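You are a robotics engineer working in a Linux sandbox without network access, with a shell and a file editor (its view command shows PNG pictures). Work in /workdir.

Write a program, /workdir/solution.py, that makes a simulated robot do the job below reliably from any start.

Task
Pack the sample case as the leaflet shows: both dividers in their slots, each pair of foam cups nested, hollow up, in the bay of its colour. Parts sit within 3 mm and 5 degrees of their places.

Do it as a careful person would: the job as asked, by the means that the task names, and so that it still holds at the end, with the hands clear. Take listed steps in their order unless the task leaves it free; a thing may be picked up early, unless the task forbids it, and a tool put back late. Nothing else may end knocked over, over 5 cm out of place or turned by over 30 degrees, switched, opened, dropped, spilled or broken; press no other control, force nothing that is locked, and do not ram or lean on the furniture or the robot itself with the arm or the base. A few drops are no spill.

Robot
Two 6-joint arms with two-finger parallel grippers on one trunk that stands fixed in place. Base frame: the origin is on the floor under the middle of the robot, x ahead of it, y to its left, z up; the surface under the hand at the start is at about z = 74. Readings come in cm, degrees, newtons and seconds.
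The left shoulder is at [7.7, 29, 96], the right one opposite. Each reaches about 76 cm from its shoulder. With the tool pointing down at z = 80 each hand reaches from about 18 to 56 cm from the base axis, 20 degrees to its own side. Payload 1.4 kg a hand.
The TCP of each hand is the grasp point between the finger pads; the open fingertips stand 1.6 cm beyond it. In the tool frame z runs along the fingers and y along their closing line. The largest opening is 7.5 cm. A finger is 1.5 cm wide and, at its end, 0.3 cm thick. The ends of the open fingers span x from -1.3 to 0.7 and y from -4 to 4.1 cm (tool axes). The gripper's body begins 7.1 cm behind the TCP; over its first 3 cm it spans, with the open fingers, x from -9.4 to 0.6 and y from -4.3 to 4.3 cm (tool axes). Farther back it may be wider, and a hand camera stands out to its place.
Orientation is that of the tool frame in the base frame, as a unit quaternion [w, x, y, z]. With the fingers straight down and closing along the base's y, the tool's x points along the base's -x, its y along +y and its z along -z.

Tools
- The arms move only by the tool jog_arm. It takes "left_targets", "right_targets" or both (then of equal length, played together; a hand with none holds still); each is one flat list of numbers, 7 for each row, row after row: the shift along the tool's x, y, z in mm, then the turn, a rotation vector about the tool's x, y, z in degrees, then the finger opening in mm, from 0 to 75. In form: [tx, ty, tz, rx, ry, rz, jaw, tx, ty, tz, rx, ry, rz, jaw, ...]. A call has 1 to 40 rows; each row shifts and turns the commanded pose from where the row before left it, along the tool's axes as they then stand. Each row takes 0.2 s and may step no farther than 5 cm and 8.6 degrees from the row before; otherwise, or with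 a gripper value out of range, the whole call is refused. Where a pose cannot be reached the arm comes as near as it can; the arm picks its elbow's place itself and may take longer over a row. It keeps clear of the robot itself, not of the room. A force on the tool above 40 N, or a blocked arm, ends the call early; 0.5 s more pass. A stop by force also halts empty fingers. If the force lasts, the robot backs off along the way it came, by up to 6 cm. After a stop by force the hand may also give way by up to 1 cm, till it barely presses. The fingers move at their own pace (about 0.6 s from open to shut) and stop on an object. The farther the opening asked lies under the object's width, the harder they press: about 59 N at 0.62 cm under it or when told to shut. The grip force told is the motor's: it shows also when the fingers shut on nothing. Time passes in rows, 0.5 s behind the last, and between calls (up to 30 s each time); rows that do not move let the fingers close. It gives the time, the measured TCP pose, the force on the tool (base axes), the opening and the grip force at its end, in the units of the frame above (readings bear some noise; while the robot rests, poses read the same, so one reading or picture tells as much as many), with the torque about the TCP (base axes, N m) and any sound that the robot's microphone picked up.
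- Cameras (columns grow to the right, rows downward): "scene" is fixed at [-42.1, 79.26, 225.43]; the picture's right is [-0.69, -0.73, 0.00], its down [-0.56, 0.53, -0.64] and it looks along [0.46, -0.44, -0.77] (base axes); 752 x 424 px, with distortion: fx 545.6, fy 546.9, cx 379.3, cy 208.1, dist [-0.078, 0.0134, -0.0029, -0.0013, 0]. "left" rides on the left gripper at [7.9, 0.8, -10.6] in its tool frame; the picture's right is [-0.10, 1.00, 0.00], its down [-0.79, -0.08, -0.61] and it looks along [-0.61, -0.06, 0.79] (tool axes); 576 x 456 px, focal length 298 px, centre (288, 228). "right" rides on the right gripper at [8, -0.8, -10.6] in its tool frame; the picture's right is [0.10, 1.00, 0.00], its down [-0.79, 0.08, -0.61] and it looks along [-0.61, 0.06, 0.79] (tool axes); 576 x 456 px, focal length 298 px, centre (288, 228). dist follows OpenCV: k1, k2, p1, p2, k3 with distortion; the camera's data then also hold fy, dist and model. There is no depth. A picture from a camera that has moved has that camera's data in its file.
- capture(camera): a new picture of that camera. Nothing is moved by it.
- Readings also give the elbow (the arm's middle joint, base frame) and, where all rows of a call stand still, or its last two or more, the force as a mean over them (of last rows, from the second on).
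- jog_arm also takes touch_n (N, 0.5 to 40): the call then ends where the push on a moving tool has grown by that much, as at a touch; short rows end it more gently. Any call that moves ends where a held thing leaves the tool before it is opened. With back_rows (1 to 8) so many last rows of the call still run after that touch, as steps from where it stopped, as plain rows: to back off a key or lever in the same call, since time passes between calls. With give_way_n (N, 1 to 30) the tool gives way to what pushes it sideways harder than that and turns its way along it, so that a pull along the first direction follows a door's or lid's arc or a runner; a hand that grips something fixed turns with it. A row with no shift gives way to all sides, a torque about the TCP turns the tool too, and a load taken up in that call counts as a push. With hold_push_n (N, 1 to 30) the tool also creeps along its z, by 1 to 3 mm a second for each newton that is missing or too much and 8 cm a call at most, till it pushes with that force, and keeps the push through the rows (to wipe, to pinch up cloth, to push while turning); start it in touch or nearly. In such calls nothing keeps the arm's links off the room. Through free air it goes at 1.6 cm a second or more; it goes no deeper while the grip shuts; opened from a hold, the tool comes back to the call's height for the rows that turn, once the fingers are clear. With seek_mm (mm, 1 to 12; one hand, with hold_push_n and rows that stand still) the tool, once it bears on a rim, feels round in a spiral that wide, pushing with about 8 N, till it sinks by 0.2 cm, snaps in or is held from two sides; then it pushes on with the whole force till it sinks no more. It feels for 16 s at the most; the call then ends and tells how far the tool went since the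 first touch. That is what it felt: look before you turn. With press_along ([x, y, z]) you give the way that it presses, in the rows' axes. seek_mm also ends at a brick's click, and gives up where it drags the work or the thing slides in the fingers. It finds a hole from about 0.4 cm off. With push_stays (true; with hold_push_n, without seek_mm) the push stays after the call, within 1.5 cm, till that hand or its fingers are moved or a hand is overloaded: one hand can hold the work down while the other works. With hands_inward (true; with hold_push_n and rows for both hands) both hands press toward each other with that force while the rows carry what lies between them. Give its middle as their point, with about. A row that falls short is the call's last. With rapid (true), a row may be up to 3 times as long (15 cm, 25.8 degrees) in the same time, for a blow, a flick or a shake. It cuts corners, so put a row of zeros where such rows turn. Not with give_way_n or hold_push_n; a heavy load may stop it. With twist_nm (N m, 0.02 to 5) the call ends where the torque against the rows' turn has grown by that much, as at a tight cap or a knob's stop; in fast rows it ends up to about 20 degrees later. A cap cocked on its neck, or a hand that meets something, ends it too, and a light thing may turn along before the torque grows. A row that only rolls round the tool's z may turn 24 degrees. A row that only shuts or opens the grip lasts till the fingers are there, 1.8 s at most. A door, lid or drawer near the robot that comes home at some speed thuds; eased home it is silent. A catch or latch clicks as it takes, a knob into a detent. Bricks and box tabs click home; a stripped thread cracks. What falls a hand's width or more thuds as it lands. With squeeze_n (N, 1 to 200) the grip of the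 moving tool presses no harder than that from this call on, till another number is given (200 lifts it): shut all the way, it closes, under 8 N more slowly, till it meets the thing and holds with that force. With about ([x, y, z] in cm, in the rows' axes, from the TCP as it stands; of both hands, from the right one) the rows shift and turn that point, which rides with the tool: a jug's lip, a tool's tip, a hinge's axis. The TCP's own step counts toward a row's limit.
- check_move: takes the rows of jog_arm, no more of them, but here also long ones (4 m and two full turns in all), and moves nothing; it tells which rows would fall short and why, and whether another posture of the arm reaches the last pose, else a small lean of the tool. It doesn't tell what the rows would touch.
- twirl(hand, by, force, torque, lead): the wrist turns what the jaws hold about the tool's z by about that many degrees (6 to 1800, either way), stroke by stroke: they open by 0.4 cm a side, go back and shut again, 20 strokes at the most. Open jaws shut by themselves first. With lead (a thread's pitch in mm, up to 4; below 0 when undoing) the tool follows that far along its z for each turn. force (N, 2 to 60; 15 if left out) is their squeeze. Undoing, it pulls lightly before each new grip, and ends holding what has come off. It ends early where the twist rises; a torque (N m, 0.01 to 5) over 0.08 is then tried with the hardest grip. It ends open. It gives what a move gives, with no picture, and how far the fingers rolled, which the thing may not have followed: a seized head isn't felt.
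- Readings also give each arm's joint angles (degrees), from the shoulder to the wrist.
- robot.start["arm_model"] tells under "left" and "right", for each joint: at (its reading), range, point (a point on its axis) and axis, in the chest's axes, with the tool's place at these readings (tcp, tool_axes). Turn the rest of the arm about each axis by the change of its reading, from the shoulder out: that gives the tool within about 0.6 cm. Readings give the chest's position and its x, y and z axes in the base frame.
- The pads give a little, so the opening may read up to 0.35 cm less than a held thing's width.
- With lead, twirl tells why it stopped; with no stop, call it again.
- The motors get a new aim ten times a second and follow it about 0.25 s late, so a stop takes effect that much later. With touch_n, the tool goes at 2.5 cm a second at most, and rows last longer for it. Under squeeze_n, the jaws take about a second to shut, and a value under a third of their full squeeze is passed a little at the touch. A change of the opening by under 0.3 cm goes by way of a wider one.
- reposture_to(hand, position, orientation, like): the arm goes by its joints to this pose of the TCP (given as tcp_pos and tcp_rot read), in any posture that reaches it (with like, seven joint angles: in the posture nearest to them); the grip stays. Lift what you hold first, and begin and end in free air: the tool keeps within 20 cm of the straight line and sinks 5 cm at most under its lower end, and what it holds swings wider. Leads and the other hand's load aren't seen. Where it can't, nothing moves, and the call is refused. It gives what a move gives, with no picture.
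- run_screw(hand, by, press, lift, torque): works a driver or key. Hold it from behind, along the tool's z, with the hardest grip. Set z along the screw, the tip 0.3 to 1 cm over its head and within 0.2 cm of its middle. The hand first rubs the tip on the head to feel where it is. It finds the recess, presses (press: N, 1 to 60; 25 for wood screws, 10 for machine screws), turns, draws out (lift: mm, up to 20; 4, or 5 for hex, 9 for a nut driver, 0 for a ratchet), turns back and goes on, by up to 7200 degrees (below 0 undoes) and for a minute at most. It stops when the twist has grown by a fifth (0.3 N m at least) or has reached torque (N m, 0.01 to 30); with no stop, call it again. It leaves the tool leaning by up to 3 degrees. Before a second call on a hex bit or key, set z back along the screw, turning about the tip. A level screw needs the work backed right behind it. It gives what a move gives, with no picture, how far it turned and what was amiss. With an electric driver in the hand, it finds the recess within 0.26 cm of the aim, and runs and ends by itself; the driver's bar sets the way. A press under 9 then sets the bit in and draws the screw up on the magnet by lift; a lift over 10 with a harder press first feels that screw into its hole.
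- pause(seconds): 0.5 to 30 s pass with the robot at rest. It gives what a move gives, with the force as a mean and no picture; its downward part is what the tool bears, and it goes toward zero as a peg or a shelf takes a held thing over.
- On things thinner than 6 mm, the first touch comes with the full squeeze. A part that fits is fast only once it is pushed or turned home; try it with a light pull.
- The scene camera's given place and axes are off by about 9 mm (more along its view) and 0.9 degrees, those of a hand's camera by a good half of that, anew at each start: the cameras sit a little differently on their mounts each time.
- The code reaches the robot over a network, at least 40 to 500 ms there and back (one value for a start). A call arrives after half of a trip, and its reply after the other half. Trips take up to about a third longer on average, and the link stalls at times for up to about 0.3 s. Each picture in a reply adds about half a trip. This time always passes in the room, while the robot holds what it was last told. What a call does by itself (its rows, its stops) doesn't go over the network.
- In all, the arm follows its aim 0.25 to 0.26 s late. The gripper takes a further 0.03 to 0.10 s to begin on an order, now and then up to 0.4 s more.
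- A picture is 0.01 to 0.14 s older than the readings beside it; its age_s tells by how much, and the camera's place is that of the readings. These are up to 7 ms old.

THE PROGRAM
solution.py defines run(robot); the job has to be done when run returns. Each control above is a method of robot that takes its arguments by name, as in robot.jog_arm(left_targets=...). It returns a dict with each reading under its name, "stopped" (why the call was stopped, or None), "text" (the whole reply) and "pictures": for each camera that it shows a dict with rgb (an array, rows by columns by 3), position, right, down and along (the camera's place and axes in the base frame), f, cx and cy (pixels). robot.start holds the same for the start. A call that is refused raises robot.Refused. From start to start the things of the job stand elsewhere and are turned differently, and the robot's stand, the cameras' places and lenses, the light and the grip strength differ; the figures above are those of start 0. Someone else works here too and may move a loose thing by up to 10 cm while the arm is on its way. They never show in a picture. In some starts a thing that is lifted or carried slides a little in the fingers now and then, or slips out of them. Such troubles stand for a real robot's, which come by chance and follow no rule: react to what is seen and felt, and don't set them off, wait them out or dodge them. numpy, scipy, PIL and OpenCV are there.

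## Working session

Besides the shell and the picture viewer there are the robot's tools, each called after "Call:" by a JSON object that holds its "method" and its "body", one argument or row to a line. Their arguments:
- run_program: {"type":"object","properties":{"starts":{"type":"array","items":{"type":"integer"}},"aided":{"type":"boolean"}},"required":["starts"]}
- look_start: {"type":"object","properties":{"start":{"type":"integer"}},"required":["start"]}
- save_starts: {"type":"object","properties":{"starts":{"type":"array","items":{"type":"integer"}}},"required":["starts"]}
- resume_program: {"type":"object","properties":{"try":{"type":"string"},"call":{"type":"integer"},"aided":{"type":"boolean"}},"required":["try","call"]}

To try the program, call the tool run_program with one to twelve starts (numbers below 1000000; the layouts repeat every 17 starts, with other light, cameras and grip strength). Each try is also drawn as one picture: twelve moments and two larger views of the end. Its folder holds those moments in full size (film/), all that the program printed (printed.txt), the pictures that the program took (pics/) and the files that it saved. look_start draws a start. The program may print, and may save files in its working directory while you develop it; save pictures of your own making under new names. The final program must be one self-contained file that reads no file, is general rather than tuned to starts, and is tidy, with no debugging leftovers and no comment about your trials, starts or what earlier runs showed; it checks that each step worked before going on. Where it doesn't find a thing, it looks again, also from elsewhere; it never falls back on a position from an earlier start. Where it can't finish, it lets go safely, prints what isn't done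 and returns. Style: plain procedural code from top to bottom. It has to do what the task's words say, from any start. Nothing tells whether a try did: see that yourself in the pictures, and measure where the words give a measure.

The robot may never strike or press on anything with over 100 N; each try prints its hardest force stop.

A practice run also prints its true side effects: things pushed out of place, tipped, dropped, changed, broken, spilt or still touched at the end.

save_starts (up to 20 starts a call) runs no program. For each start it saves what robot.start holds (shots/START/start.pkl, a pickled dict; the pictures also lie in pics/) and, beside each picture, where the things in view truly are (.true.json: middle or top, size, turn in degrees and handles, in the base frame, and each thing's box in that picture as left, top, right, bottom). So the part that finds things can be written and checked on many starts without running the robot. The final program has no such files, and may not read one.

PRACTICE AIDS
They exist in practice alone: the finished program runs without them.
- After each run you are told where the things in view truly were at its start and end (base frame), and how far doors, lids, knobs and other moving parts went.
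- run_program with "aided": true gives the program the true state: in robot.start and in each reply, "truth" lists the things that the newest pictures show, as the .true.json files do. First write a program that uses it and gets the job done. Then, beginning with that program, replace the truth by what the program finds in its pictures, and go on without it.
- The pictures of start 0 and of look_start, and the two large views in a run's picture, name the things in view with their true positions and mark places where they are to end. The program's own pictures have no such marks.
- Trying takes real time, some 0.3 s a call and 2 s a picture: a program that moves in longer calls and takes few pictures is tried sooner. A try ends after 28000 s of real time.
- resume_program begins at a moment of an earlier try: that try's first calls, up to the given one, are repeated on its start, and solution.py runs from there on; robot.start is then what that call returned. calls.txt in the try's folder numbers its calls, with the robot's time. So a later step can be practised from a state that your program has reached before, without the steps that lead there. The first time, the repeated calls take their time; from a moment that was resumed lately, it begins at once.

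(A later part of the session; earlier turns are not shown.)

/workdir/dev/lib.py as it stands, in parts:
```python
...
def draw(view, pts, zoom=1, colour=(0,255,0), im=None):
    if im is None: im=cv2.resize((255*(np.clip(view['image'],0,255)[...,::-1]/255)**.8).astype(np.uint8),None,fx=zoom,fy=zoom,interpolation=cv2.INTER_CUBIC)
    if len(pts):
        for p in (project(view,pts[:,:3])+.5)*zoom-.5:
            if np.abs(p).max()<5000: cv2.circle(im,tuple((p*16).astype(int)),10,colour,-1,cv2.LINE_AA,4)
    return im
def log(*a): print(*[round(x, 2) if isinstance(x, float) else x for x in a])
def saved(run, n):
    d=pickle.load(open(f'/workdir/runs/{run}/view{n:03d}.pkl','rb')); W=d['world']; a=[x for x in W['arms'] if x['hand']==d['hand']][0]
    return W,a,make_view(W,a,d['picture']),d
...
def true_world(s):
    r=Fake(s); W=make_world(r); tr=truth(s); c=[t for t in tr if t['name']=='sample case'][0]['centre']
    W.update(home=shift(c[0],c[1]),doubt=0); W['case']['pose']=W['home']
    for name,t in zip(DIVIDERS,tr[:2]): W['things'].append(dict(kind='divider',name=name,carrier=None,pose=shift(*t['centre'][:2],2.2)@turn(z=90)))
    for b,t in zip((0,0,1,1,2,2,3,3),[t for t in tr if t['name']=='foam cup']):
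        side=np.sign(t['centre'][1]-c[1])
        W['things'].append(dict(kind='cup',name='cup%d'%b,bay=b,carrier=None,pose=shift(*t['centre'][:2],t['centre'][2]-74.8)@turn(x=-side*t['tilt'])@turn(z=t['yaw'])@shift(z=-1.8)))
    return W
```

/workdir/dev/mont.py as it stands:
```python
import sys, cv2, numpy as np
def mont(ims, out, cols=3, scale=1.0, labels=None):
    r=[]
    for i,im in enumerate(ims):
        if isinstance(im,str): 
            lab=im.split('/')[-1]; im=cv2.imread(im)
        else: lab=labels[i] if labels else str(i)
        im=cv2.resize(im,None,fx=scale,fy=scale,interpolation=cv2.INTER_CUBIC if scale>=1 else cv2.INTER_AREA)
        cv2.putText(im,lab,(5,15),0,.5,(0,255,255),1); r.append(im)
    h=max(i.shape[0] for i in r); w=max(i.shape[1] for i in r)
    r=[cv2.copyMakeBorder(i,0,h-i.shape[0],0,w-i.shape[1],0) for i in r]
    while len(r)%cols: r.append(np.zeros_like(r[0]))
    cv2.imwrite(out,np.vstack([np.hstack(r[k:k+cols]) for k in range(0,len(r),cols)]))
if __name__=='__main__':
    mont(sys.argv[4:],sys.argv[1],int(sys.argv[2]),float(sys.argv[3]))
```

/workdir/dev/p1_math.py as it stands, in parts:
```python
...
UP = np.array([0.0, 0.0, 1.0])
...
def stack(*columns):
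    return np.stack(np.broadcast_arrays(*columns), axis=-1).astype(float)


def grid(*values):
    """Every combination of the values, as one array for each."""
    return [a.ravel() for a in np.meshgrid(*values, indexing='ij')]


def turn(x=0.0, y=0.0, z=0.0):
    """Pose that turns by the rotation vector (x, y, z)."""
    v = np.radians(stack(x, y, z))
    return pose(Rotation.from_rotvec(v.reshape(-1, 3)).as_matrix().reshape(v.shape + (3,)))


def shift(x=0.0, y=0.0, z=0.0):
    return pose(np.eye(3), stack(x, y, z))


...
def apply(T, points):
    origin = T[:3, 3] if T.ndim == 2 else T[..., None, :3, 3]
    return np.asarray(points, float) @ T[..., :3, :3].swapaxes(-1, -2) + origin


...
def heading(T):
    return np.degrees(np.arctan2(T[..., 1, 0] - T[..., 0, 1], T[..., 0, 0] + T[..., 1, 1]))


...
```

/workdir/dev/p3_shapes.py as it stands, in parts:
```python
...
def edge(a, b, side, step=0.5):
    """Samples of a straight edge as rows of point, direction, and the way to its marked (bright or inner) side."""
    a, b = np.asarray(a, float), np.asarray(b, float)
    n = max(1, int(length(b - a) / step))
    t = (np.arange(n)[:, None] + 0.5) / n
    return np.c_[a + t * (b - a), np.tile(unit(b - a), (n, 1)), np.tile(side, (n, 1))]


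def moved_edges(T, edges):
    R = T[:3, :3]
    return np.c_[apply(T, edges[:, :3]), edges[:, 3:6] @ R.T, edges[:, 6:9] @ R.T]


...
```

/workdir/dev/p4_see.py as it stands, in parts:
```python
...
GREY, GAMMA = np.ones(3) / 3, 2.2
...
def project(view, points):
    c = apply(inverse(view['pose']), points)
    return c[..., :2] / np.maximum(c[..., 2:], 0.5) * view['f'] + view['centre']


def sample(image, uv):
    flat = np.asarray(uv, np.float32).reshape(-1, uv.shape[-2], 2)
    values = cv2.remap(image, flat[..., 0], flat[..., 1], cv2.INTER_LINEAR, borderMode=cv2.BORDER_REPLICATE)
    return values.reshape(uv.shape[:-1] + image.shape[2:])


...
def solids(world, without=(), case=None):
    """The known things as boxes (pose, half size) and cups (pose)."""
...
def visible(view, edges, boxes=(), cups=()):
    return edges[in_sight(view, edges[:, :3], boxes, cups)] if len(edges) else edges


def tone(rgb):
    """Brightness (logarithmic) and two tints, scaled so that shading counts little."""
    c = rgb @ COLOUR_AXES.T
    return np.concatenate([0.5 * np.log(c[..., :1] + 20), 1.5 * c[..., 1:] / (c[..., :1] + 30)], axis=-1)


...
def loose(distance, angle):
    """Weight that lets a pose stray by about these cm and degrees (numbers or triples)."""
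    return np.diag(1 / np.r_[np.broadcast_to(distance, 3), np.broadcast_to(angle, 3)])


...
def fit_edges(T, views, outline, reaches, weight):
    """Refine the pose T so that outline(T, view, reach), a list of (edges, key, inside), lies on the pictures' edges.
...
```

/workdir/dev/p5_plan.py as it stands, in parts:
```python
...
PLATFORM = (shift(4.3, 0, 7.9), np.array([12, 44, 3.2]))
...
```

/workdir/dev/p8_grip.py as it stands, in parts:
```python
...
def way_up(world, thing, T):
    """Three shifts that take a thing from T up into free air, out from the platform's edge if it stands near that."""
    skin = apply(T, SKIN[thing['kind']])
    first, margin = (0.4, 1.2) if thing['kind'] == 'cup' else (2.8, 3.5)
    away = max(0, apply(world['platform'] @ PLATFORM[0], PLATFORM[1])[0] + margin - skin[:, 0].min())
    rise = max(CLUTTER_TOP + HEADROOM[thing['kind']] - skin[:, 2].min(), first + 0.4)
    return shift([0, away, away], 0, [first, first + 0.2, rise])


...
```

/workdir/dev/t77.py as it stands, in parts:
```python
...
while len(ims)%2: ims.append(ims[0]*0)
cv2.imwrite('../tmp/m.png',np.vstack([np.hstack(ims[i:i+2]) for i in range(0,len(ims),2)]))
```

```bash
cd /workdir/dev && cat > t78.py <<'E'
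from lib import *
import lib; lib.log=lambda *a:None
def lines(run):
    return [int(l.split()[1][:-1]) for l in open(f'../runs/{run}/log.txt') if l.startswith('[view') and 'survey<run' in l]
ims=[];labs=[]
for run in sys.argv[1:]:
    ns=lines(run)
    for n in ns:
        W,a,v,d=saved(run,n)
        half = PLATFORM[1]
        edges = np.vstack([edge([half[0], -30, z], [half[0], 30, z], -np.sign(z) * UP, 0.4) for z in (half[2], -half[2])])
        expected = W['platform'] @ PLATFORM[0]
        fits = [fit_edges(shift(x) @ expected, [v], lambda T, view, _: [(visible(view, moved_edges(T, edges)), -GREY, None)],
                      (8, 5, 3, 2), loose([1, 0.01, 0.15], [0.2, 0.01, 1])) for x in np.arange(-2, 2.1, 0.5)]
        print(run,n,W['platform'][:3,3],[(round(f['pose'][0,3]-expected[0,3],2),int(f['count']),round(f['share'],2)) for f in fits])
        im=draw(v,visible(v,moved_edges(expected,edges)))
        ims.append(im);labs.append(f'{run} {n}')
    W2=saved(run,ns[-1]+1)[0]; print('  after', W2['platform'][:3,3], 'case', W['case']['pose'][:2,3], [t['centre'] for t in d['truth'] if t['name']=='sample case'])
mont(ims,'../tmp/m.png',3,1,labs)
E
python3 t78.py 021_start56 | sed 's/np.float64//g'
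```

```text
021_start56 14 [-0.   -0.    0.11] [((-2.0), 0, (0.0)), ((-1.5), 0, (0.0)), ((-1.0), 0, (0.0)), ((-0.38), 8, (0.08)), ((-0.38), 9, (0.09)), ((-0.36), 8, (0.08)), ((1.49), 18, (0.13)), ((1.51), 18, (0.13)), ((2.25), 25, (0.16))]
021_start56 15 [-0.   -0.    0.11] [((-2.0), 0, (0.0)), ((-1.5), 0, (0.0)), ((-1.0), 0, (0.0)), ((-0.5), 0, (0.0)), ((0.0), 0, (0.0)), ((0.5), 0, (0.0)), ((1.0), 0, (0.0)), ((1.44), 18, (0.56)), ((1.45), 18, (0.56))]
021_start56 16 [-0.   -0.    0.11] [((-2.0), 0, (0.0)), ((-1.5), 0, (0.0)), ((-1.0), 0, (0.0)), ((-0.5), 0, (0.0)), ((0.0), 0, (0.0)), ((0.5), 0, (0.0)), ((1.0), 0, (0.0)), ((1.47), 15, (1.0)), ((1.5), 15, (1.0))]
021_start56 17 [-0.   -0.    0.11] [((-2.0), 0, (0.0)), ((-1.5), 0, (0.0)), ((-1.0), 0, (0.0)), ((-0.5), 0, (0.0)), ((0.0), 0, (0.0)), ((0.5), 0, (0.0)), ((1.81), 4, (1.0)), ((1.93), 4, (1.0)), ((2.03), 4, (1.0))]
021_start56 18 [-0.   -0.    0.11] [((-2.0), 0, (0.0)), ((-1.27), 1, (0.5)), ((-1.16), 1, (0.5)), ((-0.5), 0, (0.0)), ((0.0), 0, (0.0)), ((0.89), 12, (0.92)), ((0.95), 12, (0.92)), ((1.74), 1, (0.05)), ((2.59), 18, (0.67))]
  after [-0.   -0.    0.11] case [37.4   5.45] [[36.0, 5.5, 77.3]]
```

View /workdir/tmp/m.png

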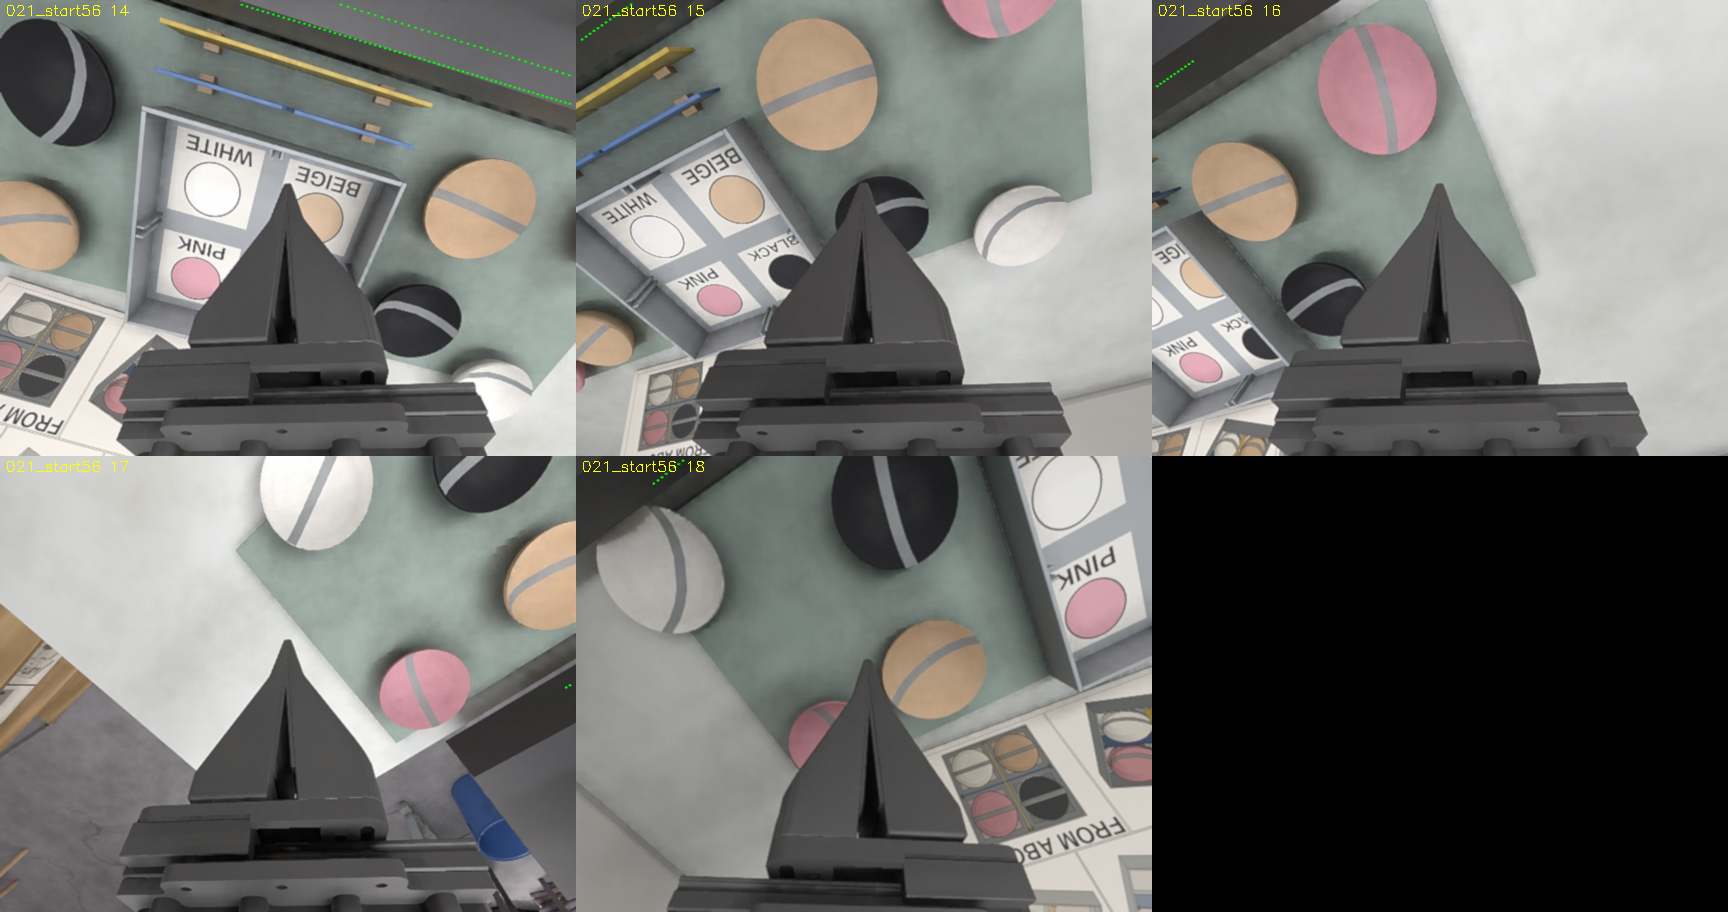

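```bash
cd /workdir/dev && cat > t79.py <<'E'
from lib import *
import lib; lib.log=lambda *a:None
ims=[];labs=[]
for spec in sys.argv[1:]:
    run,n,x=spec.split(':')
    W,a,v,d=saved(run,int(n))
    half = PLATFORM[1]
    edges = np.vstack([edge([half[0], -30, z], [half[0], 30, z], -np.sign(z) * UP, 0.8) for z in (half[2], -half[2])])
    expected = shift(float(x))@W['platform'] @ PLATFORM[0]
    v2=dict(v,image=np.clip(v['image']*1.8,0,255))
    im=draw(v2,visible(v,moved_edges(expected,edges)),2)[:500]
    ims.append(im);labs.append(spec); print(v['pose'][:3,3])
mont(ims,'../tmp/m.png',1,1,labs)
E
grep -n "survey<run" ../runs/021_start39/log.txt | head -3; python3 t79.py 021_start56:14:1.45 021_start39:14:1.5
```

```text
31:[view 14] left look_at<survey<run
36:[view 15] left look_at<survey<run
41:[view 16] left look_at<survey<run
[21.84  6.4  31.3 ]
[22.32  5.18 36.25]
```

View /workdir/tmp/m.png

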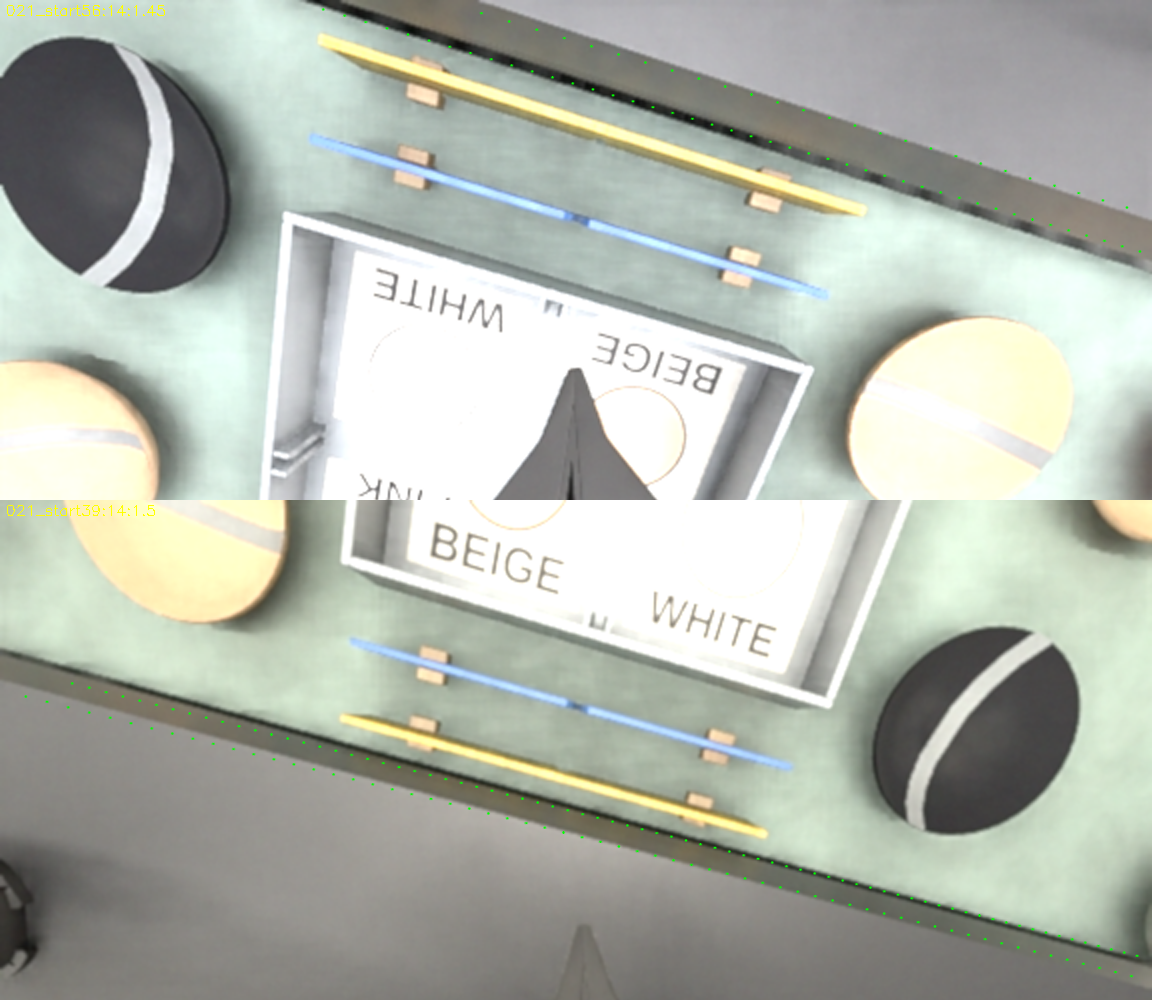

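```bash
cd /workdir/dev && cat > t80.py <<'E'
from lib import *
import lib; lib.log=lambda *a:None
import glob,os
def lines(run):
    return [int(l.split()[1][:-1]) for l in open(f'../runs/{run}/log.txt') if l.startswith('[view') and 'survey<run' in l]
def score(world, views):
    front, _, top = PLATFORM[1]
    x, yaw = grid(np.arange(-3, 3.01, 0.05), [-1, -0.5, 0, 0.5, 1])
    poses = shift(x) @ world['platform'] @ PLATFORM[0] @ shift(front, 0, top) @ turn(z=yaw)
    support = np.zeros(len(poses))
    for view in views:
        uv = project(view, apply(poses, stack(*grid([0], np.arange(-30, 31), [0]))[None] [0]))
        rows = [project(view, apply(poses, stack(ahead, np.arange(-30, 31), -down))) for ahead, down in ((-0.15, 0), (0.15, 0), (0, 2.5), (0, 5))]
        light = [tone(sample(view['image'], uv))[..., 0] for uv in rows]
        seen = np.min([sample(view['free'], uv) for uv in rows], axis=0) > 0.9
        support += (np.clip(light[0] - np.max(light[1:], axis=0), 0, 0.1) * seen).sum(1) * 10
    k=support.argmax()
    prof=support.reshape(-1,5).max(1); xs=x[::5]
    return x[k],yaw[k],support[k],prof[np.abs(xs-x[k])>0.6].max()
for f in sorted(glob.glob('../runs/02[01]_*'))+sorted(glob.glob('../runs/018_*')):
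    run=os.path.basename(f); ns=lines(run)
    if not ns: continue
    S=[saved(run,n) for n in ns]; W=S[0][0]; d=S[0][3]
    W2=saved(run,ns[-1]+1)[0]
    tc=[t['centre'] for t in d['truth'] if t['name']=='sample case']
    ref=W['case']['pose'][0,3]-tc[0][0] if tc else np.nan
    x,yaw,s,s2=score(W,[s[2] for s in S])
    x1,_,s1,s12=score(W,[S[0][2]])
    print(run,'ref %.2f old %.2f new %.2f (yaw %.1f, %d / %d)  first view %.2f (%d / %d)'%(ref,W2['platform'][0,3],x+W['platform'][0,3],yaw,s,s2,x1+W['platform'][0,3],s1,s12), S[0][2]['pose'][:3,3])
E
python3 t80.py
```

```text
020_start13 ref -0.81 old -0.62 new -0.45 (yaw 0.5, 44 / 27)  first view -3.00 (0 / 0) [29.05  5.83 31.26]
020_start17 ref 0.49 old 0.51 new 0.85 (yaw -1.0, 47 / 32)  first view 0.75 (21 / 11) [30.35 -3.53 35.62]
020_start18 ref 0.27 old 0.30 new 0.50 (yaw 0.0, 60 / 16)  first view -0.00 (2 / 0) [24.8  -9.93 32.31]
020_start19 ref -1.01 old -1.06 new -1.15 (yaw -1.0, 40 / 14)  first view -1.15 (33 / 10) [23.62  9.54 35.16]
020_start20 ref -0.03 old 0.04 new 0.25 (yaw -0.5, 42 / 19)  first view 0.25 (20 / 15) [34.35  9.71 36.  ]
020_start21 ref 0.71 old 0.61 new 1.55 (yaw -1.0, 26 / 19)  first view 1.35 (14 / 7) [31.35  4.43 35.28]
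020_start24 ref -0.27 old 1.79 new 2.40 (yaw 0.0, 5 / 1)  first view 1.80 (0 / 0) [24.4   6.58 30.79]
020_start27 ref 0.30 old 0.32 new 0.55 (yaw -0.5, 61 / 28)  first view 0.20 (11 / 7) [ 24.69 -10.89  37.14]
020_start31 ref 0.24 old 0.24 new -0.30 (yaw 1.0, 27 / 18)  first view -0.15 (20 / 15) [19.42  7.51 36.25]
020_start39 ref 1.46 old 1.52 new 1.55 (yaw -1.0, 60 / 12)  first view 1.45 (39 / 12) [22.1   5.3  36.28]
020_start48 ref 0.21 old 0.03 new -0.20 (yaw 1.0, 34 / 17)  first view -0.10 (24 / 17) [19.98  6.19 36.84]
020_start56 ref 1.39 old 1.29 new 1.30 (yaw -1.0, 33 / 11)  first view 1.25 (21 / 6) [21.72  6.5  31.37]
021_start20 ref -0.05 old 0.08 new 0.20 (yaw -0.5, 41 / 17)  first view 0.15 (22 / 15) [34.44  9.56 35.94]
021_start21 ref 0.68 old 0.65 new 1.50 (yaw -1.0, 25 / 19)  first view 1.30 (14 / 7) [31.3   4.48 35.34]
021_start27 ref 0.26 old 0.35 new 0.50 (yaw -0.5, 59 / 29)  first view 0.15 (11 / 7) [ 24.64 -10.91  37.18]
021_start39 ref 1.45 old 1.52 new 1.55 (yaw -0.5, 74 / 21)  first view 1.50 (40 / 12) [22.32  5.18 36.25]
021_start40 ref -1.08 old -1.51 new 0.90 (yaw 0.5, 10 / 7)  first view -1.95 (3 / 0) [23.79  0.84 31.65]
021_start41 ref -0.33 old -0.30 new -0.40 (yaw -1.0, 53 / 27)  first view -0.40 (29 / 10) [24.77  4.76 35.82]
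021_start43 ref -0.25 old -0.39 new -0.35 (yaw -1.0, 91 / 33)  first view -0.40 (32 / 12) [30.21  0.07 35.48]
021_start45 ref 0.59 old 0.77 new 1.45 (yaw -1.0, 38 / 27)  first view 0.50 (15 / 12) [36.06 -9.39 37.26]
021_start46 ref 0.54 old 0.61 new 0.85 (yaw -1.0, 54 / 20)  first view 0.65 (38 / 14) [31.22 -1.   36.6 ]
021_start48 ref 0.21 old 0.03 new -0.25 (yaw 1.0, 32 / 16)  first view -0.10 (24 / 16) [20.05  6.16 36.92]
021_start50 ref -0.55 old -0.50 new -0.40 (yaw 0.0, 72 / 20)  first view -0.40 (41 / 7) [29.71  0.1  36.15]
021_start56 ref 1.40 old -0.00 new 1.30 (yaw -1.0, 22 / 7)  first view 1.10 (20 / 9) [21.84  6.4  31.3 ]
018_start12 ref 0.61 old 0.52 new 0.90 (yaw -1.0, 41 / 15)  first view 0.65 (23 / 10) [29.81 -0.03 35.82]
018_start13 ref -0.81 old -0.73 new -0.50 (yaw 0.5, 67 / 29)  first view -0.75 (27 / 5) [29.51  4.76 35.37]
018_start15 ref -0.92 old -1.02 new -0.95 (yaw -1.0, 45 / 26)  first view -1.00 (28 / 15) [24.1   3.96 37.01]
018_start16 ref -0.50 old -0.60 new -0.40 (yaw 0.5, 16 / 10)  first view 2.80 (0 / 0) [29.75  1.08 31.72]
018_start18 ref 0.25 old 0.30 new 0.55 (yaw 0.0, 54 / 18)  first view 0.60 (1 / 1) [ 24.76 -10.05  32.56]
018_start22 ref 1.45 old 1.56 new 1.50 (yaw -1.0, 71 / 18)  first view 1.50 (40 / 10) [21.61  4.96 36.5 ]
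018_start23 ref -1.07 old -1.46 new 1.35 (yaw 1.0, 9 / 9)  first view -2.00 (4 / 4) [23.79  1.16 31.47]
018_start28 ref 0.60 old 0.64 new 1.25 (yaw -1.0, 30 / 26)  first view 0.55 (15 / 8) [34.45 -8.09 34.31]
018_start31 ref 0.23 old 0.19 new -0.30 (yaw 1.0, 29 / 18)  first view -0.15 (20 / 15) [19.4   7.48 36.21]
018_start37 ref -0.15 old -0.12 new -0.00 (yaw -1.0, 50 / 20)  first view -0.00 (24 / 13) [35.29  9.33 35.68]
018_start8 ref -0.79 old -0.51 new -0.40 (yaw -0.5, 31 / 20)  first view 3.00 (0 / 0) [ 28.73 -10.54  33.15]
018_start9 ref -0.35 old -0.41 new -0.15 (yaw -0.5, 82 / 26)  first view -0.40 (26 / 8) [29.14 -0.27 34.97]
```

```bash
cd /workdir/dev && cat > t81.py <<'E'
from lib import *
import lib; lib.log=lambda *a:None
import glob,os
half = PLATFORM[1]
edges = np.vstack([edge([half[0], -30, z], [half[0], 30, z], -np.sign(z) * UP, 0.4) for z in (half[2], -half[2])])
out=[]
for run in ['021_start56','020_start24','021_start40','018_start23','021_start21','021_start48']:
    c=[]
    for l in open(f'../runs/{run}/log.txt'):
        if l.startswith('[view') and ('look_at' in l or 'further' in l):
            n=int(l.split()[1][:-1])
            if n<13: continue
            W,a,v,d=saved(run,n)
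            k=len(visible(v,moved_edges(W['platform']@PLATFORM[0],edges)))
            c.append((k*(v['pose'][0,3]>26),n,v['pose'][:3,3].round(0)))
    c.sort(key=lambda t:-t[0]); print(run,c[:3])
E
python3 t81.py
```

```text
021_start56 [(np.int64(128), 33, array([46., 18., 28.])), (np.int64(128), 39, array([46., 18., 27.])), (np.int64(11), 16, array([27., 47., 31.]))]
020_start24 [(np.int64(160), 58, array([46., 20., 27.])), (np.int64(136), 38, array([49., 19., 27.])), (np.int64(107), 39, array([38., 21., 27.]))]
021_start40 [(np.int64(154), 39, array([49., 14., 27.])), (np.int64(122), 62, array([49., 14., 27.])), (np.int64(77), 16, array([29., 43., 36.]))]
018_start23 [(np.int64(143), 37, array([49., 14., 27.])), (np.int64(114), 159, array([35., 14., 22.])), (np.int64(112), 184, array([42.,  6., 22.]))]
021_start21 [(np.int64(234), 14, array([31.,  4., 35.])), (np.int64(138), 34, array([52., 21., 27.])), (np.int64(138), 53, array([51., 20., 27.]))]
021_start48 [(np.int64(170), 37, array([32., 22., 28.])), (np.int64(163), 13, array([30., 29., 25.])), (np.int64(159), 36, array([47., 12., 31.]))]
```

```bash
cd /workdir/dev && cat > t79.py <<'E'
from lib import *
import lib; lib.log=lambda *a:None
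ims=[];labs=[]
for spec in sys.argv[1:]:
    run,n,x=spec.split(':')
    W,a,v,d=saved(run,int(n))
    half = PLATFORM[1]
    edges = np.vstack([edge([half[0], -30, z], [half[0], 30, z], -np.sign(z) * UP, 1.2) for z in (half[2], -half[2])])
    expected = shift(float(x)-W['platform'][0,3])@W['platform'] @ PLATFORM[0]
    v2=dict(v,image=np.clip(v['image']*1.5,0,255))
    im=draw(v2,visible(v,moved_edges(expected,edges)),1.5)[:450]
    ims.append(im);labs.append(spec); print(v['pose'][:3,3])
mont(ims,'../tmp/m.png',2,1,labs)
E
python3 t79.py 021_start56:33:1.4 020_start24:58:-0.27 021_start40:39:-1.08 021_start21:14:0.68 021_start48:37:0.21 021_start48:36:0.21
```

```text
[45.68 18.09 27.69]
[45.61 20.44 26.64]
[48.68 14.13 27.21]
[31.3   4.48 35.34]
[32.18 21.73 27.94]
[46.9  11.68 30.73]
```

View /workdir/tmp/m.png

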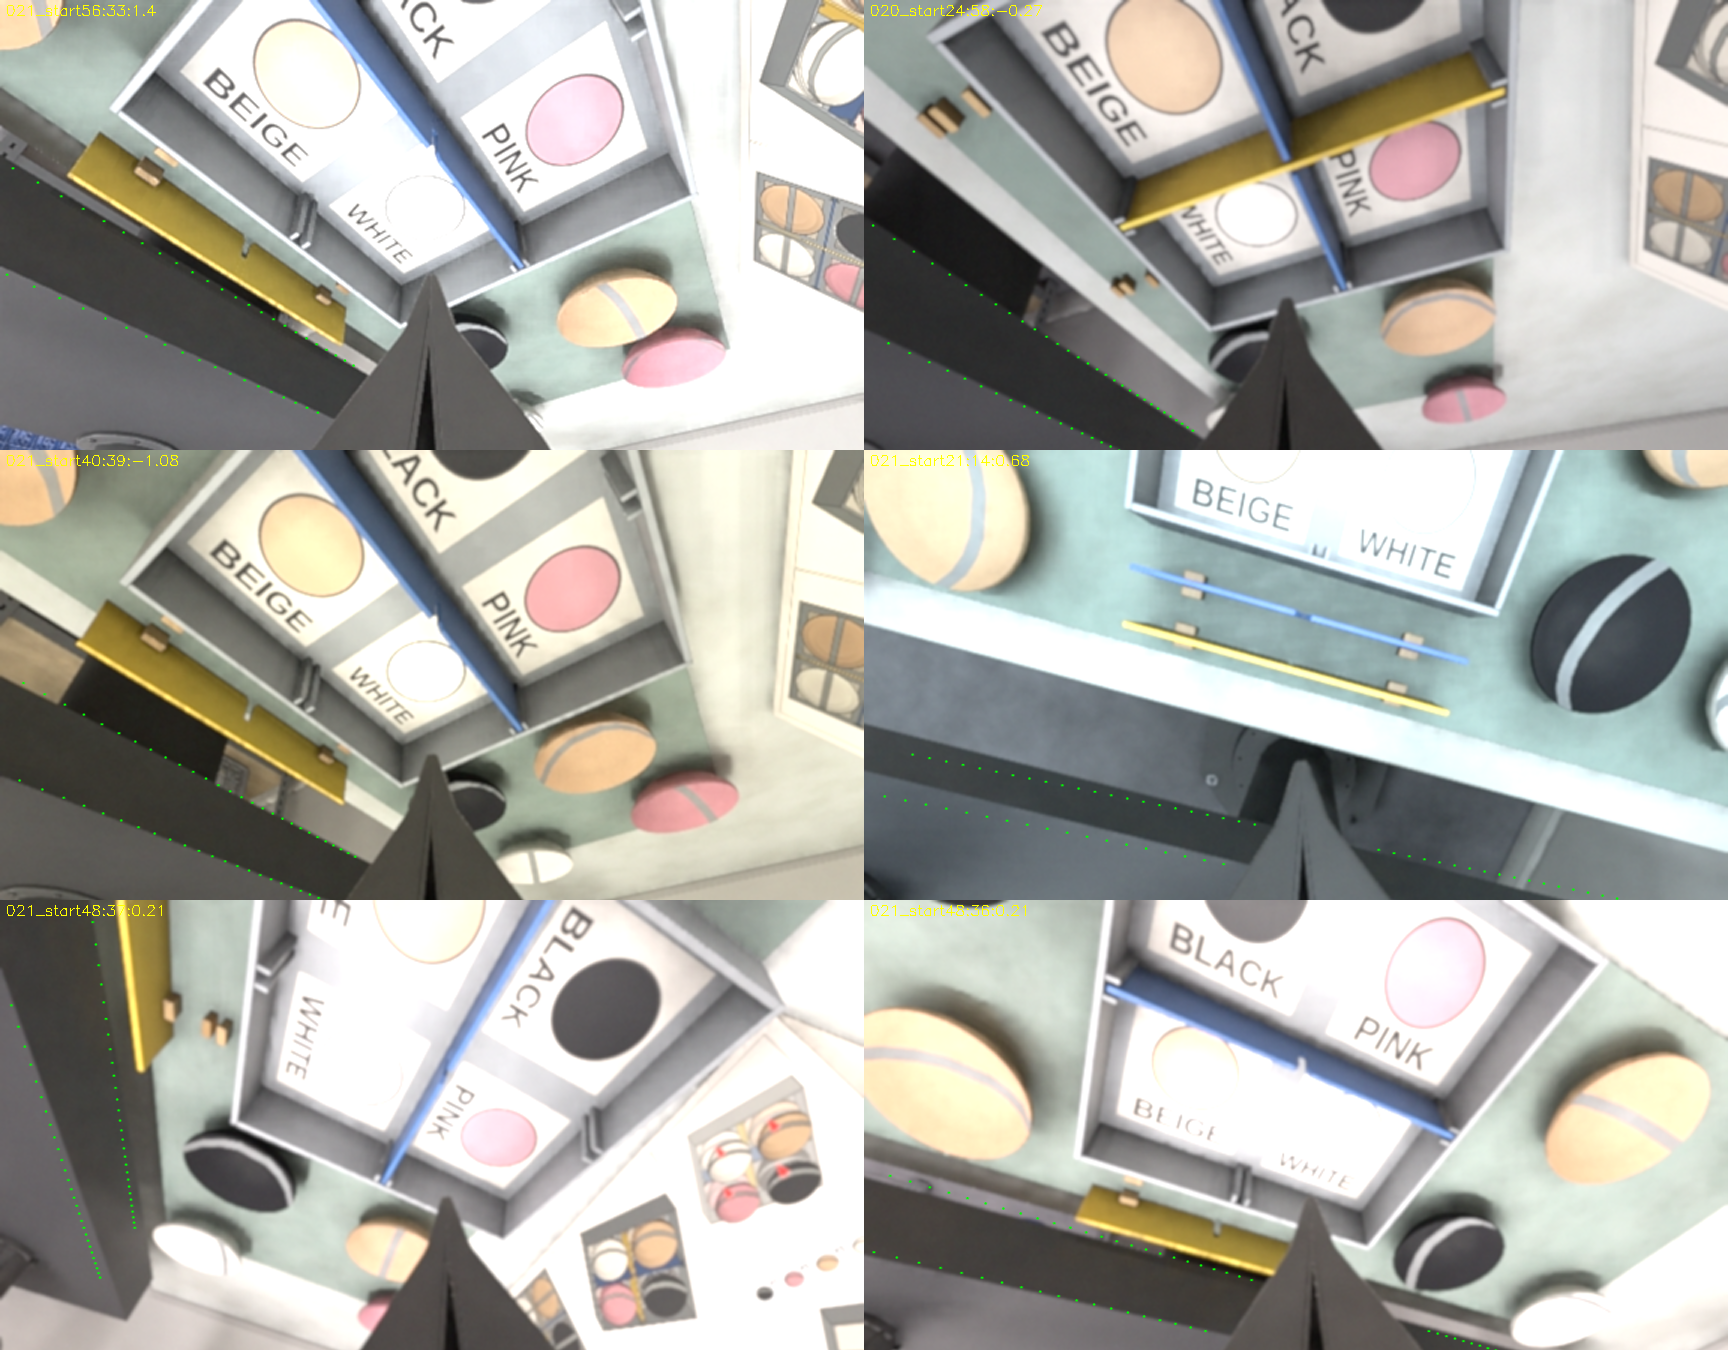

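```bash
cd /workdir/dev && cat > t81.py <<'E'
from lib import *
import lib; lib.log=lambda *a:None
import glob,os
half = PLATFORM[1]
edges = np.vstack([edge([half[0], -30, z], [half[0], 30, z], -np.sign(z) * UP, 0.4) for z in (half[2], -half[2])])
def meas(W,views,play,base):
    expected = base @ PLATFORM[0]
    fits = [fit_edges(shift(x) @ expected, [view], lambda T, view, _: [(visible(view, moved_edges(T, edges),*solids(W)), -GREY, None)],
                      (8, 5, 3, 2), loose(*play))
            for view in views for x in np.arange(-2, 2.1, 0.5)]
    shifts, support = np.array([[fit['pose'][0, 3] - expected[0, 3], fit['count'] * fit['share']] for fit in fits]).T
    votes = support * (np.abs(shifts[:, None] - shifts) < 0.35)
    best = votes[votes.sum(1).argmax()]
    f=fits[best.argmax()]
    return '%.2f (%d; best %d %.2f dz %.2f yaw %.1f)'%(np.average(shifts, weights=best+1e-9)+base[0,3],best.sum(),f['count'],f['share'],f['pose'][2,3]-expected[2,3],heading(f['pose']))
for f in sorted(glob.glob('../runs/02[01]_*')):
    run=os.path.basename(f)
    c=[]; base=None
    for l in open(f'../runs/{run}/log.txt'):
        if l.startswith('[view') and ('look_at' in l):
            n=int(l.split()[1][:-1])
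            if n>70: break
            W,a,v,d=saved(run,n)
            if base is None:
                base=W['platform']; tc=[t['centre'] for t in d['truth'] if t['name']=='sample case']
                ref=W['case']['pose'][0,3]-tc[0][0] if tc else np.nan
            k=len(visible(v,moved_edges(base@PLATFORM[0],edges)))
            c.append((k*(v['pose'][0,3]>30),n,W,v))
    c.sort(key=lambda t:-t[0])
    for k,n,W,v in c[:2]:
        if k>60: print(run,n,k,v['pose'][:3,3].round(0),'ref %.2f'%ref,meas(W,[v],([1, 0.01, 0.15], [0.2, 0.01, 1]),base),'|',meas(W,[v],([1, 0.01, 0.3], [0.5, 0.01, 1]),base))
E
python3 t81.py
```

```text
020_start13 41 136 [50. 21. 27.] ref -0.81 -0.64 (657; best 106 0.78 dz -0.09 yaw 0.2) | -0.68 (652; best 107 0.78 dz -0.08 yaw 0.2)
020_start13 60 136 [50. 21. 27.] ref -0.81 -0.63 (643; best 105 0.77 dz -0.09 yaw 0.2) | -0.67 (645; best 106 0.77 dz -0.07 yaw 0.1)
020_start17 14 218 [30. -4. 36.] ref 0.49 0.49 (1310; best 211 0.95 dz -0.22 yaw -0.6) | 0.42 (1406; best 213 0.95 dz -0.36 yaw -0.4)
020_start17 33 119 [ 52. -20.  27.] ref 0.49 0.59 (509; best 87 0.74 dz -0.05 yaw -0.2) | 0.58 (497; best 86 0.73 dz -0.08 yaw 0.2)
020_start18 15 180 [33. 14. 36.] ref 0.27 0.33 (935; best 187 1.00 dz -0.20 yaw -0.1) | 0.25 (950; best 190 1.00 dz -0.34 yaw -0.1)
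020_start18 36 144 [ 50. -23.  28.] ref 0.27 0.48 (781; best 112 0.78 dz -0.19 yaw -0.1) | 0.40 (784; best 113 0.78 dz -0.25 yaw -0.1)
020_start19 53 160 [44. 25. 27.] ref -1.01 -0.87 (854; best 133 0.81 dz -0.10 yaw 0.5) | -0.92 (869; best 134 0.82 dz -0.09 yaw 0.6)
020_start19 36 136 [48. 23. 27.] ref -1.01 -0.88 (562; best 105 0.77 dz -0.04 yaw 0.3) | -0.87 (561; best 105 0.77 dz -0.05 yaw 0.4)
020_start20 14 132 [34. 10. 36.] ref -0.03 0.12 (792; best 132 1.00 dz -0.16 yaw 0.0) | 0.06 (792; best 132 1.00 dz -0.27 yaw 0.0)
020_start20 39 100 [55. 26. 28.] ref -0.03 0.43 (397; best 67 0.67 dz -0.14 yaw -0.0) | 0.32 (392; best 66 0.66 dz -0.27 yaw 0.2)
020_start21 14 235 [31.  4. 35.] ref 0.71 0.71 (1832; best 234 0.98 dz -0.15 yaw -0.5) | 0.67 (1832; best 234 0.98 dz -0.22 yaw -0.5)
020_start21 38 141 [52. 21. 27.] ref 0.71 0.90 (751; best 109 0.77 dz -0.20 yaw 0.1) | 0.83 (757; best 110 0.77 dz -0.24 yaw 0.7)
020_start24 58 163 [46. 20. 27.] ref -0.27 -0.14 (1016; best 138 0.83 dz -0.03 yaw 0.0) | -0.16 (1005; best 136 0.83 dz -0.07 yaw 0.2)
020_start24 38 139 [49. 19. 27.] ref -0.27 -0.21 (746; best 110 0.79 dz -0.05 yaw 0.0) | -0.21 (776; best 110 0.79 dz -0.05 yaw 0.1)
020_start27 15 192 [33. 13. 36.] ref 0.30 0.38 (1126; best 194 0.97 dz -0.16 yaw -0.1) | 0.32 (1129; best 195 0.97 dz -0.27 yaw -0.2)
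020_start27 39 139 [ 50. -24.  29.] ref 0.30 0.40 (671; best 108 0.78 dz -0.15 yaw -0.2) | 0.34 (671; best 108 0.78 dz -0.20 yaw -0.0)
020_start31 39 174 [49. 16. 28.] ref 0.24 0.27 (754; best 150 0.84 dz -0.19 yaw 0.5) | 0.19 (758; best 151 0.84 dz -0.24 yaw 0.3)
020_start39 54 193 [42. 22. 27.] ref 1.46 1.54 (992; best 165 0.86 dz -0.20 yaw -0.1) | 1.50 (992; best 165 0.86 dz -0.24 yaw -0.1)
020_start39 37 156 [46. 20. 27.] ref 1.46 1.52 (634; best 128 0.83 dz -0.19 yaw -0.0) | 1.48 (634; best 128 0.83 dz -0.22 yaw 0.0)
020_start48 58 176 [32. 22. 28.] ref 0.21 0.41 (522; best 175 0.99 dz -0.04 yaw 0.5) | 0.41 (516; best 174 0.99 dz -0.03 yaw 0.4)
020_start48 40 159 [47. 12. 31.] ref 0.21 0.22 (818; best 140 0.85 dz -0.16 yaw 0.3) | 0.11 (812; best 138 0.84 dz -0.28 yaw 0.0)
020_start56 56 150 [42. 20. 28.] ref 1.39 1.47 (617; best 125 0.83 dz -0.18 yaw -0.1) | 1.42 (620; best 125 0.83 dz -0.22 yaw -0.0)
020_start56 37 128 [46. 18. 28.] ref 1.39 1.45 (468; best 100 0.78 dz -0.15 yaw -0.1) | 1.43 (468; best 100 0.78 dz -0.16 yaw 0.0)
021_start20 14 133 [34. 10. 36.] ref -0.05 0.04 (798; best 133 1.00 dz -0.16 yaw 0.1) | -0.02 (795; best 133 1.00 dz -0.24 yaw 0.1)
021_start20 37 101 [55. 26. 28.] ref -0.05 0.30 (366; best 65 0.64 dz -0.13 yaw 0.0) | 0.22 (353; best 64 0.64 dz -0.15 yaw 0.4)
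021_start21 14 234 [31.  4. 35.] ref 0.68 0.61 (1824; best 233 0.98 dz -0.20 yaw -0.5) | 0.56 (1829; best 234 0.98 dz -0.30 yaw -0.5)
021_start21 34 140 [52. 21. 27.] ref 0.68 0.88 (743; best 109 0.77 dz -0.14 yaw -0.0) | 0.81 (730; best 108 0.76 dz -0.16 yaw 0.6)
021_start27 15 193 [33. 13. 36.] ref 0.26 0.31 (1122; best 193 0.97 dz -0.21 yaw -0.1) | 0.24 (1117; best 192 0.97 dz -0.33 yaw -0.2)
021_start27 41 138 [ 50. -24.  29.] ref 0.26 0.30 (656; best 107 0.78 dz -0.14 yaw -0.0) | 0.23 (651; best 106 0.77 dz -0.14 yaw -0.1)
021_start39 60 194 [42. 22. 27.] ref 1.45 1.52 (987; best 165 0.85 dz -0.13 yaw -0.4) | 1.49 (987; best 165 0.85 dz -0.14 yaw -0.3)
021_start39 39 158 [46. 20. 27.] ref 1.45 1.48 (630; best 128 0.82 dz -0.14 yaw -0.3) | 1.45 (630; best 128 0.82 dz -0.15 yaw -0.2)
021_start40 39 153 [49. 14. 27.] ref -1.08 -1.03 (677; best 122 0.81 dz 0.09 yaw -0.2) | -0.99 (591; best 122 0.81 dz 0.11 yaw -0.3)
021_start40 62 120 [49. 14. 27.] ref -1.08 -1.07 (414; best 92 0.76 dz 0.01 yaw -0.1) | -1.09 (414; best 92 0.76 dz -0.00 yaw -0.4)
021_start41 66 176 [45. 21. 28.] ref -0.33 -0.18 (1085; best 147 0.83 dz -0.05 yaw -0.0) | -0.21 (1083; best 146 0.82 dz -0.07 yaw 0.1)
021_start41 44 143 [49. 20. 28.] ref -0.33 -0.20 (693; best 112 0.78 dz -0.04 yaw 0.0) | -0.20 (689; best 112 0.78 dz -0.02 yaw 0.2)
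021_start43 14 227 [30.  0. 35.] ref -0.25 -0.38 (1438; best 215 0.96 dz -0.06 yaw -0.5) | -0.40 (1438; best 215 0.96 dz -0.09 yaw -0.5)
021_start43 16 225 [36. 42. 35.] ref -0.25 -0.55 (1016; best 197 0.86 dz -0.22 yaw -0.2) | -0.62 (1022; best 198 0.86 dz -0.32 yaw -0.3)
021_start45 14 150 [36. -9. 37.] ref 0.59 0.75 (1099; best 157 1.00 dz -0.19 yaw -0.6) | 0.66 (1093; best 157 1.00 dz -0.28 yaw -0.6)
021_start45 37 112 [ 57. -27.  28.] ref 0.59 0.94 (276; best 63 0.56 dz -0.13 yaw -0.3) | 0.75 (283; best 65 0.57 dz -0.29 yaw 0.4)
021_start46 14 242 [31. -1. 37.] ref 0.54 0.54 (1639; best 241 0.97 dz -0.22 yaw -0.2) | 0.47 (1633; best 241 0.97 dz -0.33 yaw -0.2)
021_start46 40 122 [56. 14. 28.] ref 0.54 0.84 (547; best 91 0.75 dz -0.25 yaw 0.1) | 0.71 (547; best 92 0.75 dz -0.32 yaw 0.2)
021_start48 37 169 [32. 22. 28.] ref 0.21 0.36 (492; best 167 0.98 dz -0.06 yaw 0.4) | 0.35 (494; best 168 0.99 dz -0.06 yaw 0.3)
021_start48 36 160 [47. 12. 31.] ref 0.21 0.16 (831; best 140 0.85 dz -0.17 yaw 0.3) | 0.05 (832; best 141 0.85 dz -0.23 yaw 0.1)
021_start50 55 136 [50. 17. 28.] ref -0.55 -0.34 (743; best 106 0.79 dz -0.11 yaw -0.2) | -0.41 (746; best 107 0.79 dz -0.18 yaw -0.0)
021_start50 36 131 [54. 15. 28.] ref -0.55 -0.32 (666; best 99 0.75 dz -0.14 yaw -0.1) | -0.38 (671; best 100 0.75 dz -0.18 yaw -0.1)
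021_start56 33 128 [46. 18. 28.] ref 1.40 1.44 (472; best 100 0.79 dz -0.10 yaw -0.1) | 1.43 (472; best 100 0.79 dz -0.11 yaw 0.0)
021_start56 39 128 [46. 18. 27.] ref 1.40 1.39 (468; best 100 0.78 dz -0.18 yaw -0.1) | 1.37 (487; best 102 0.80 dz -0.20 yaw 0.1)
```

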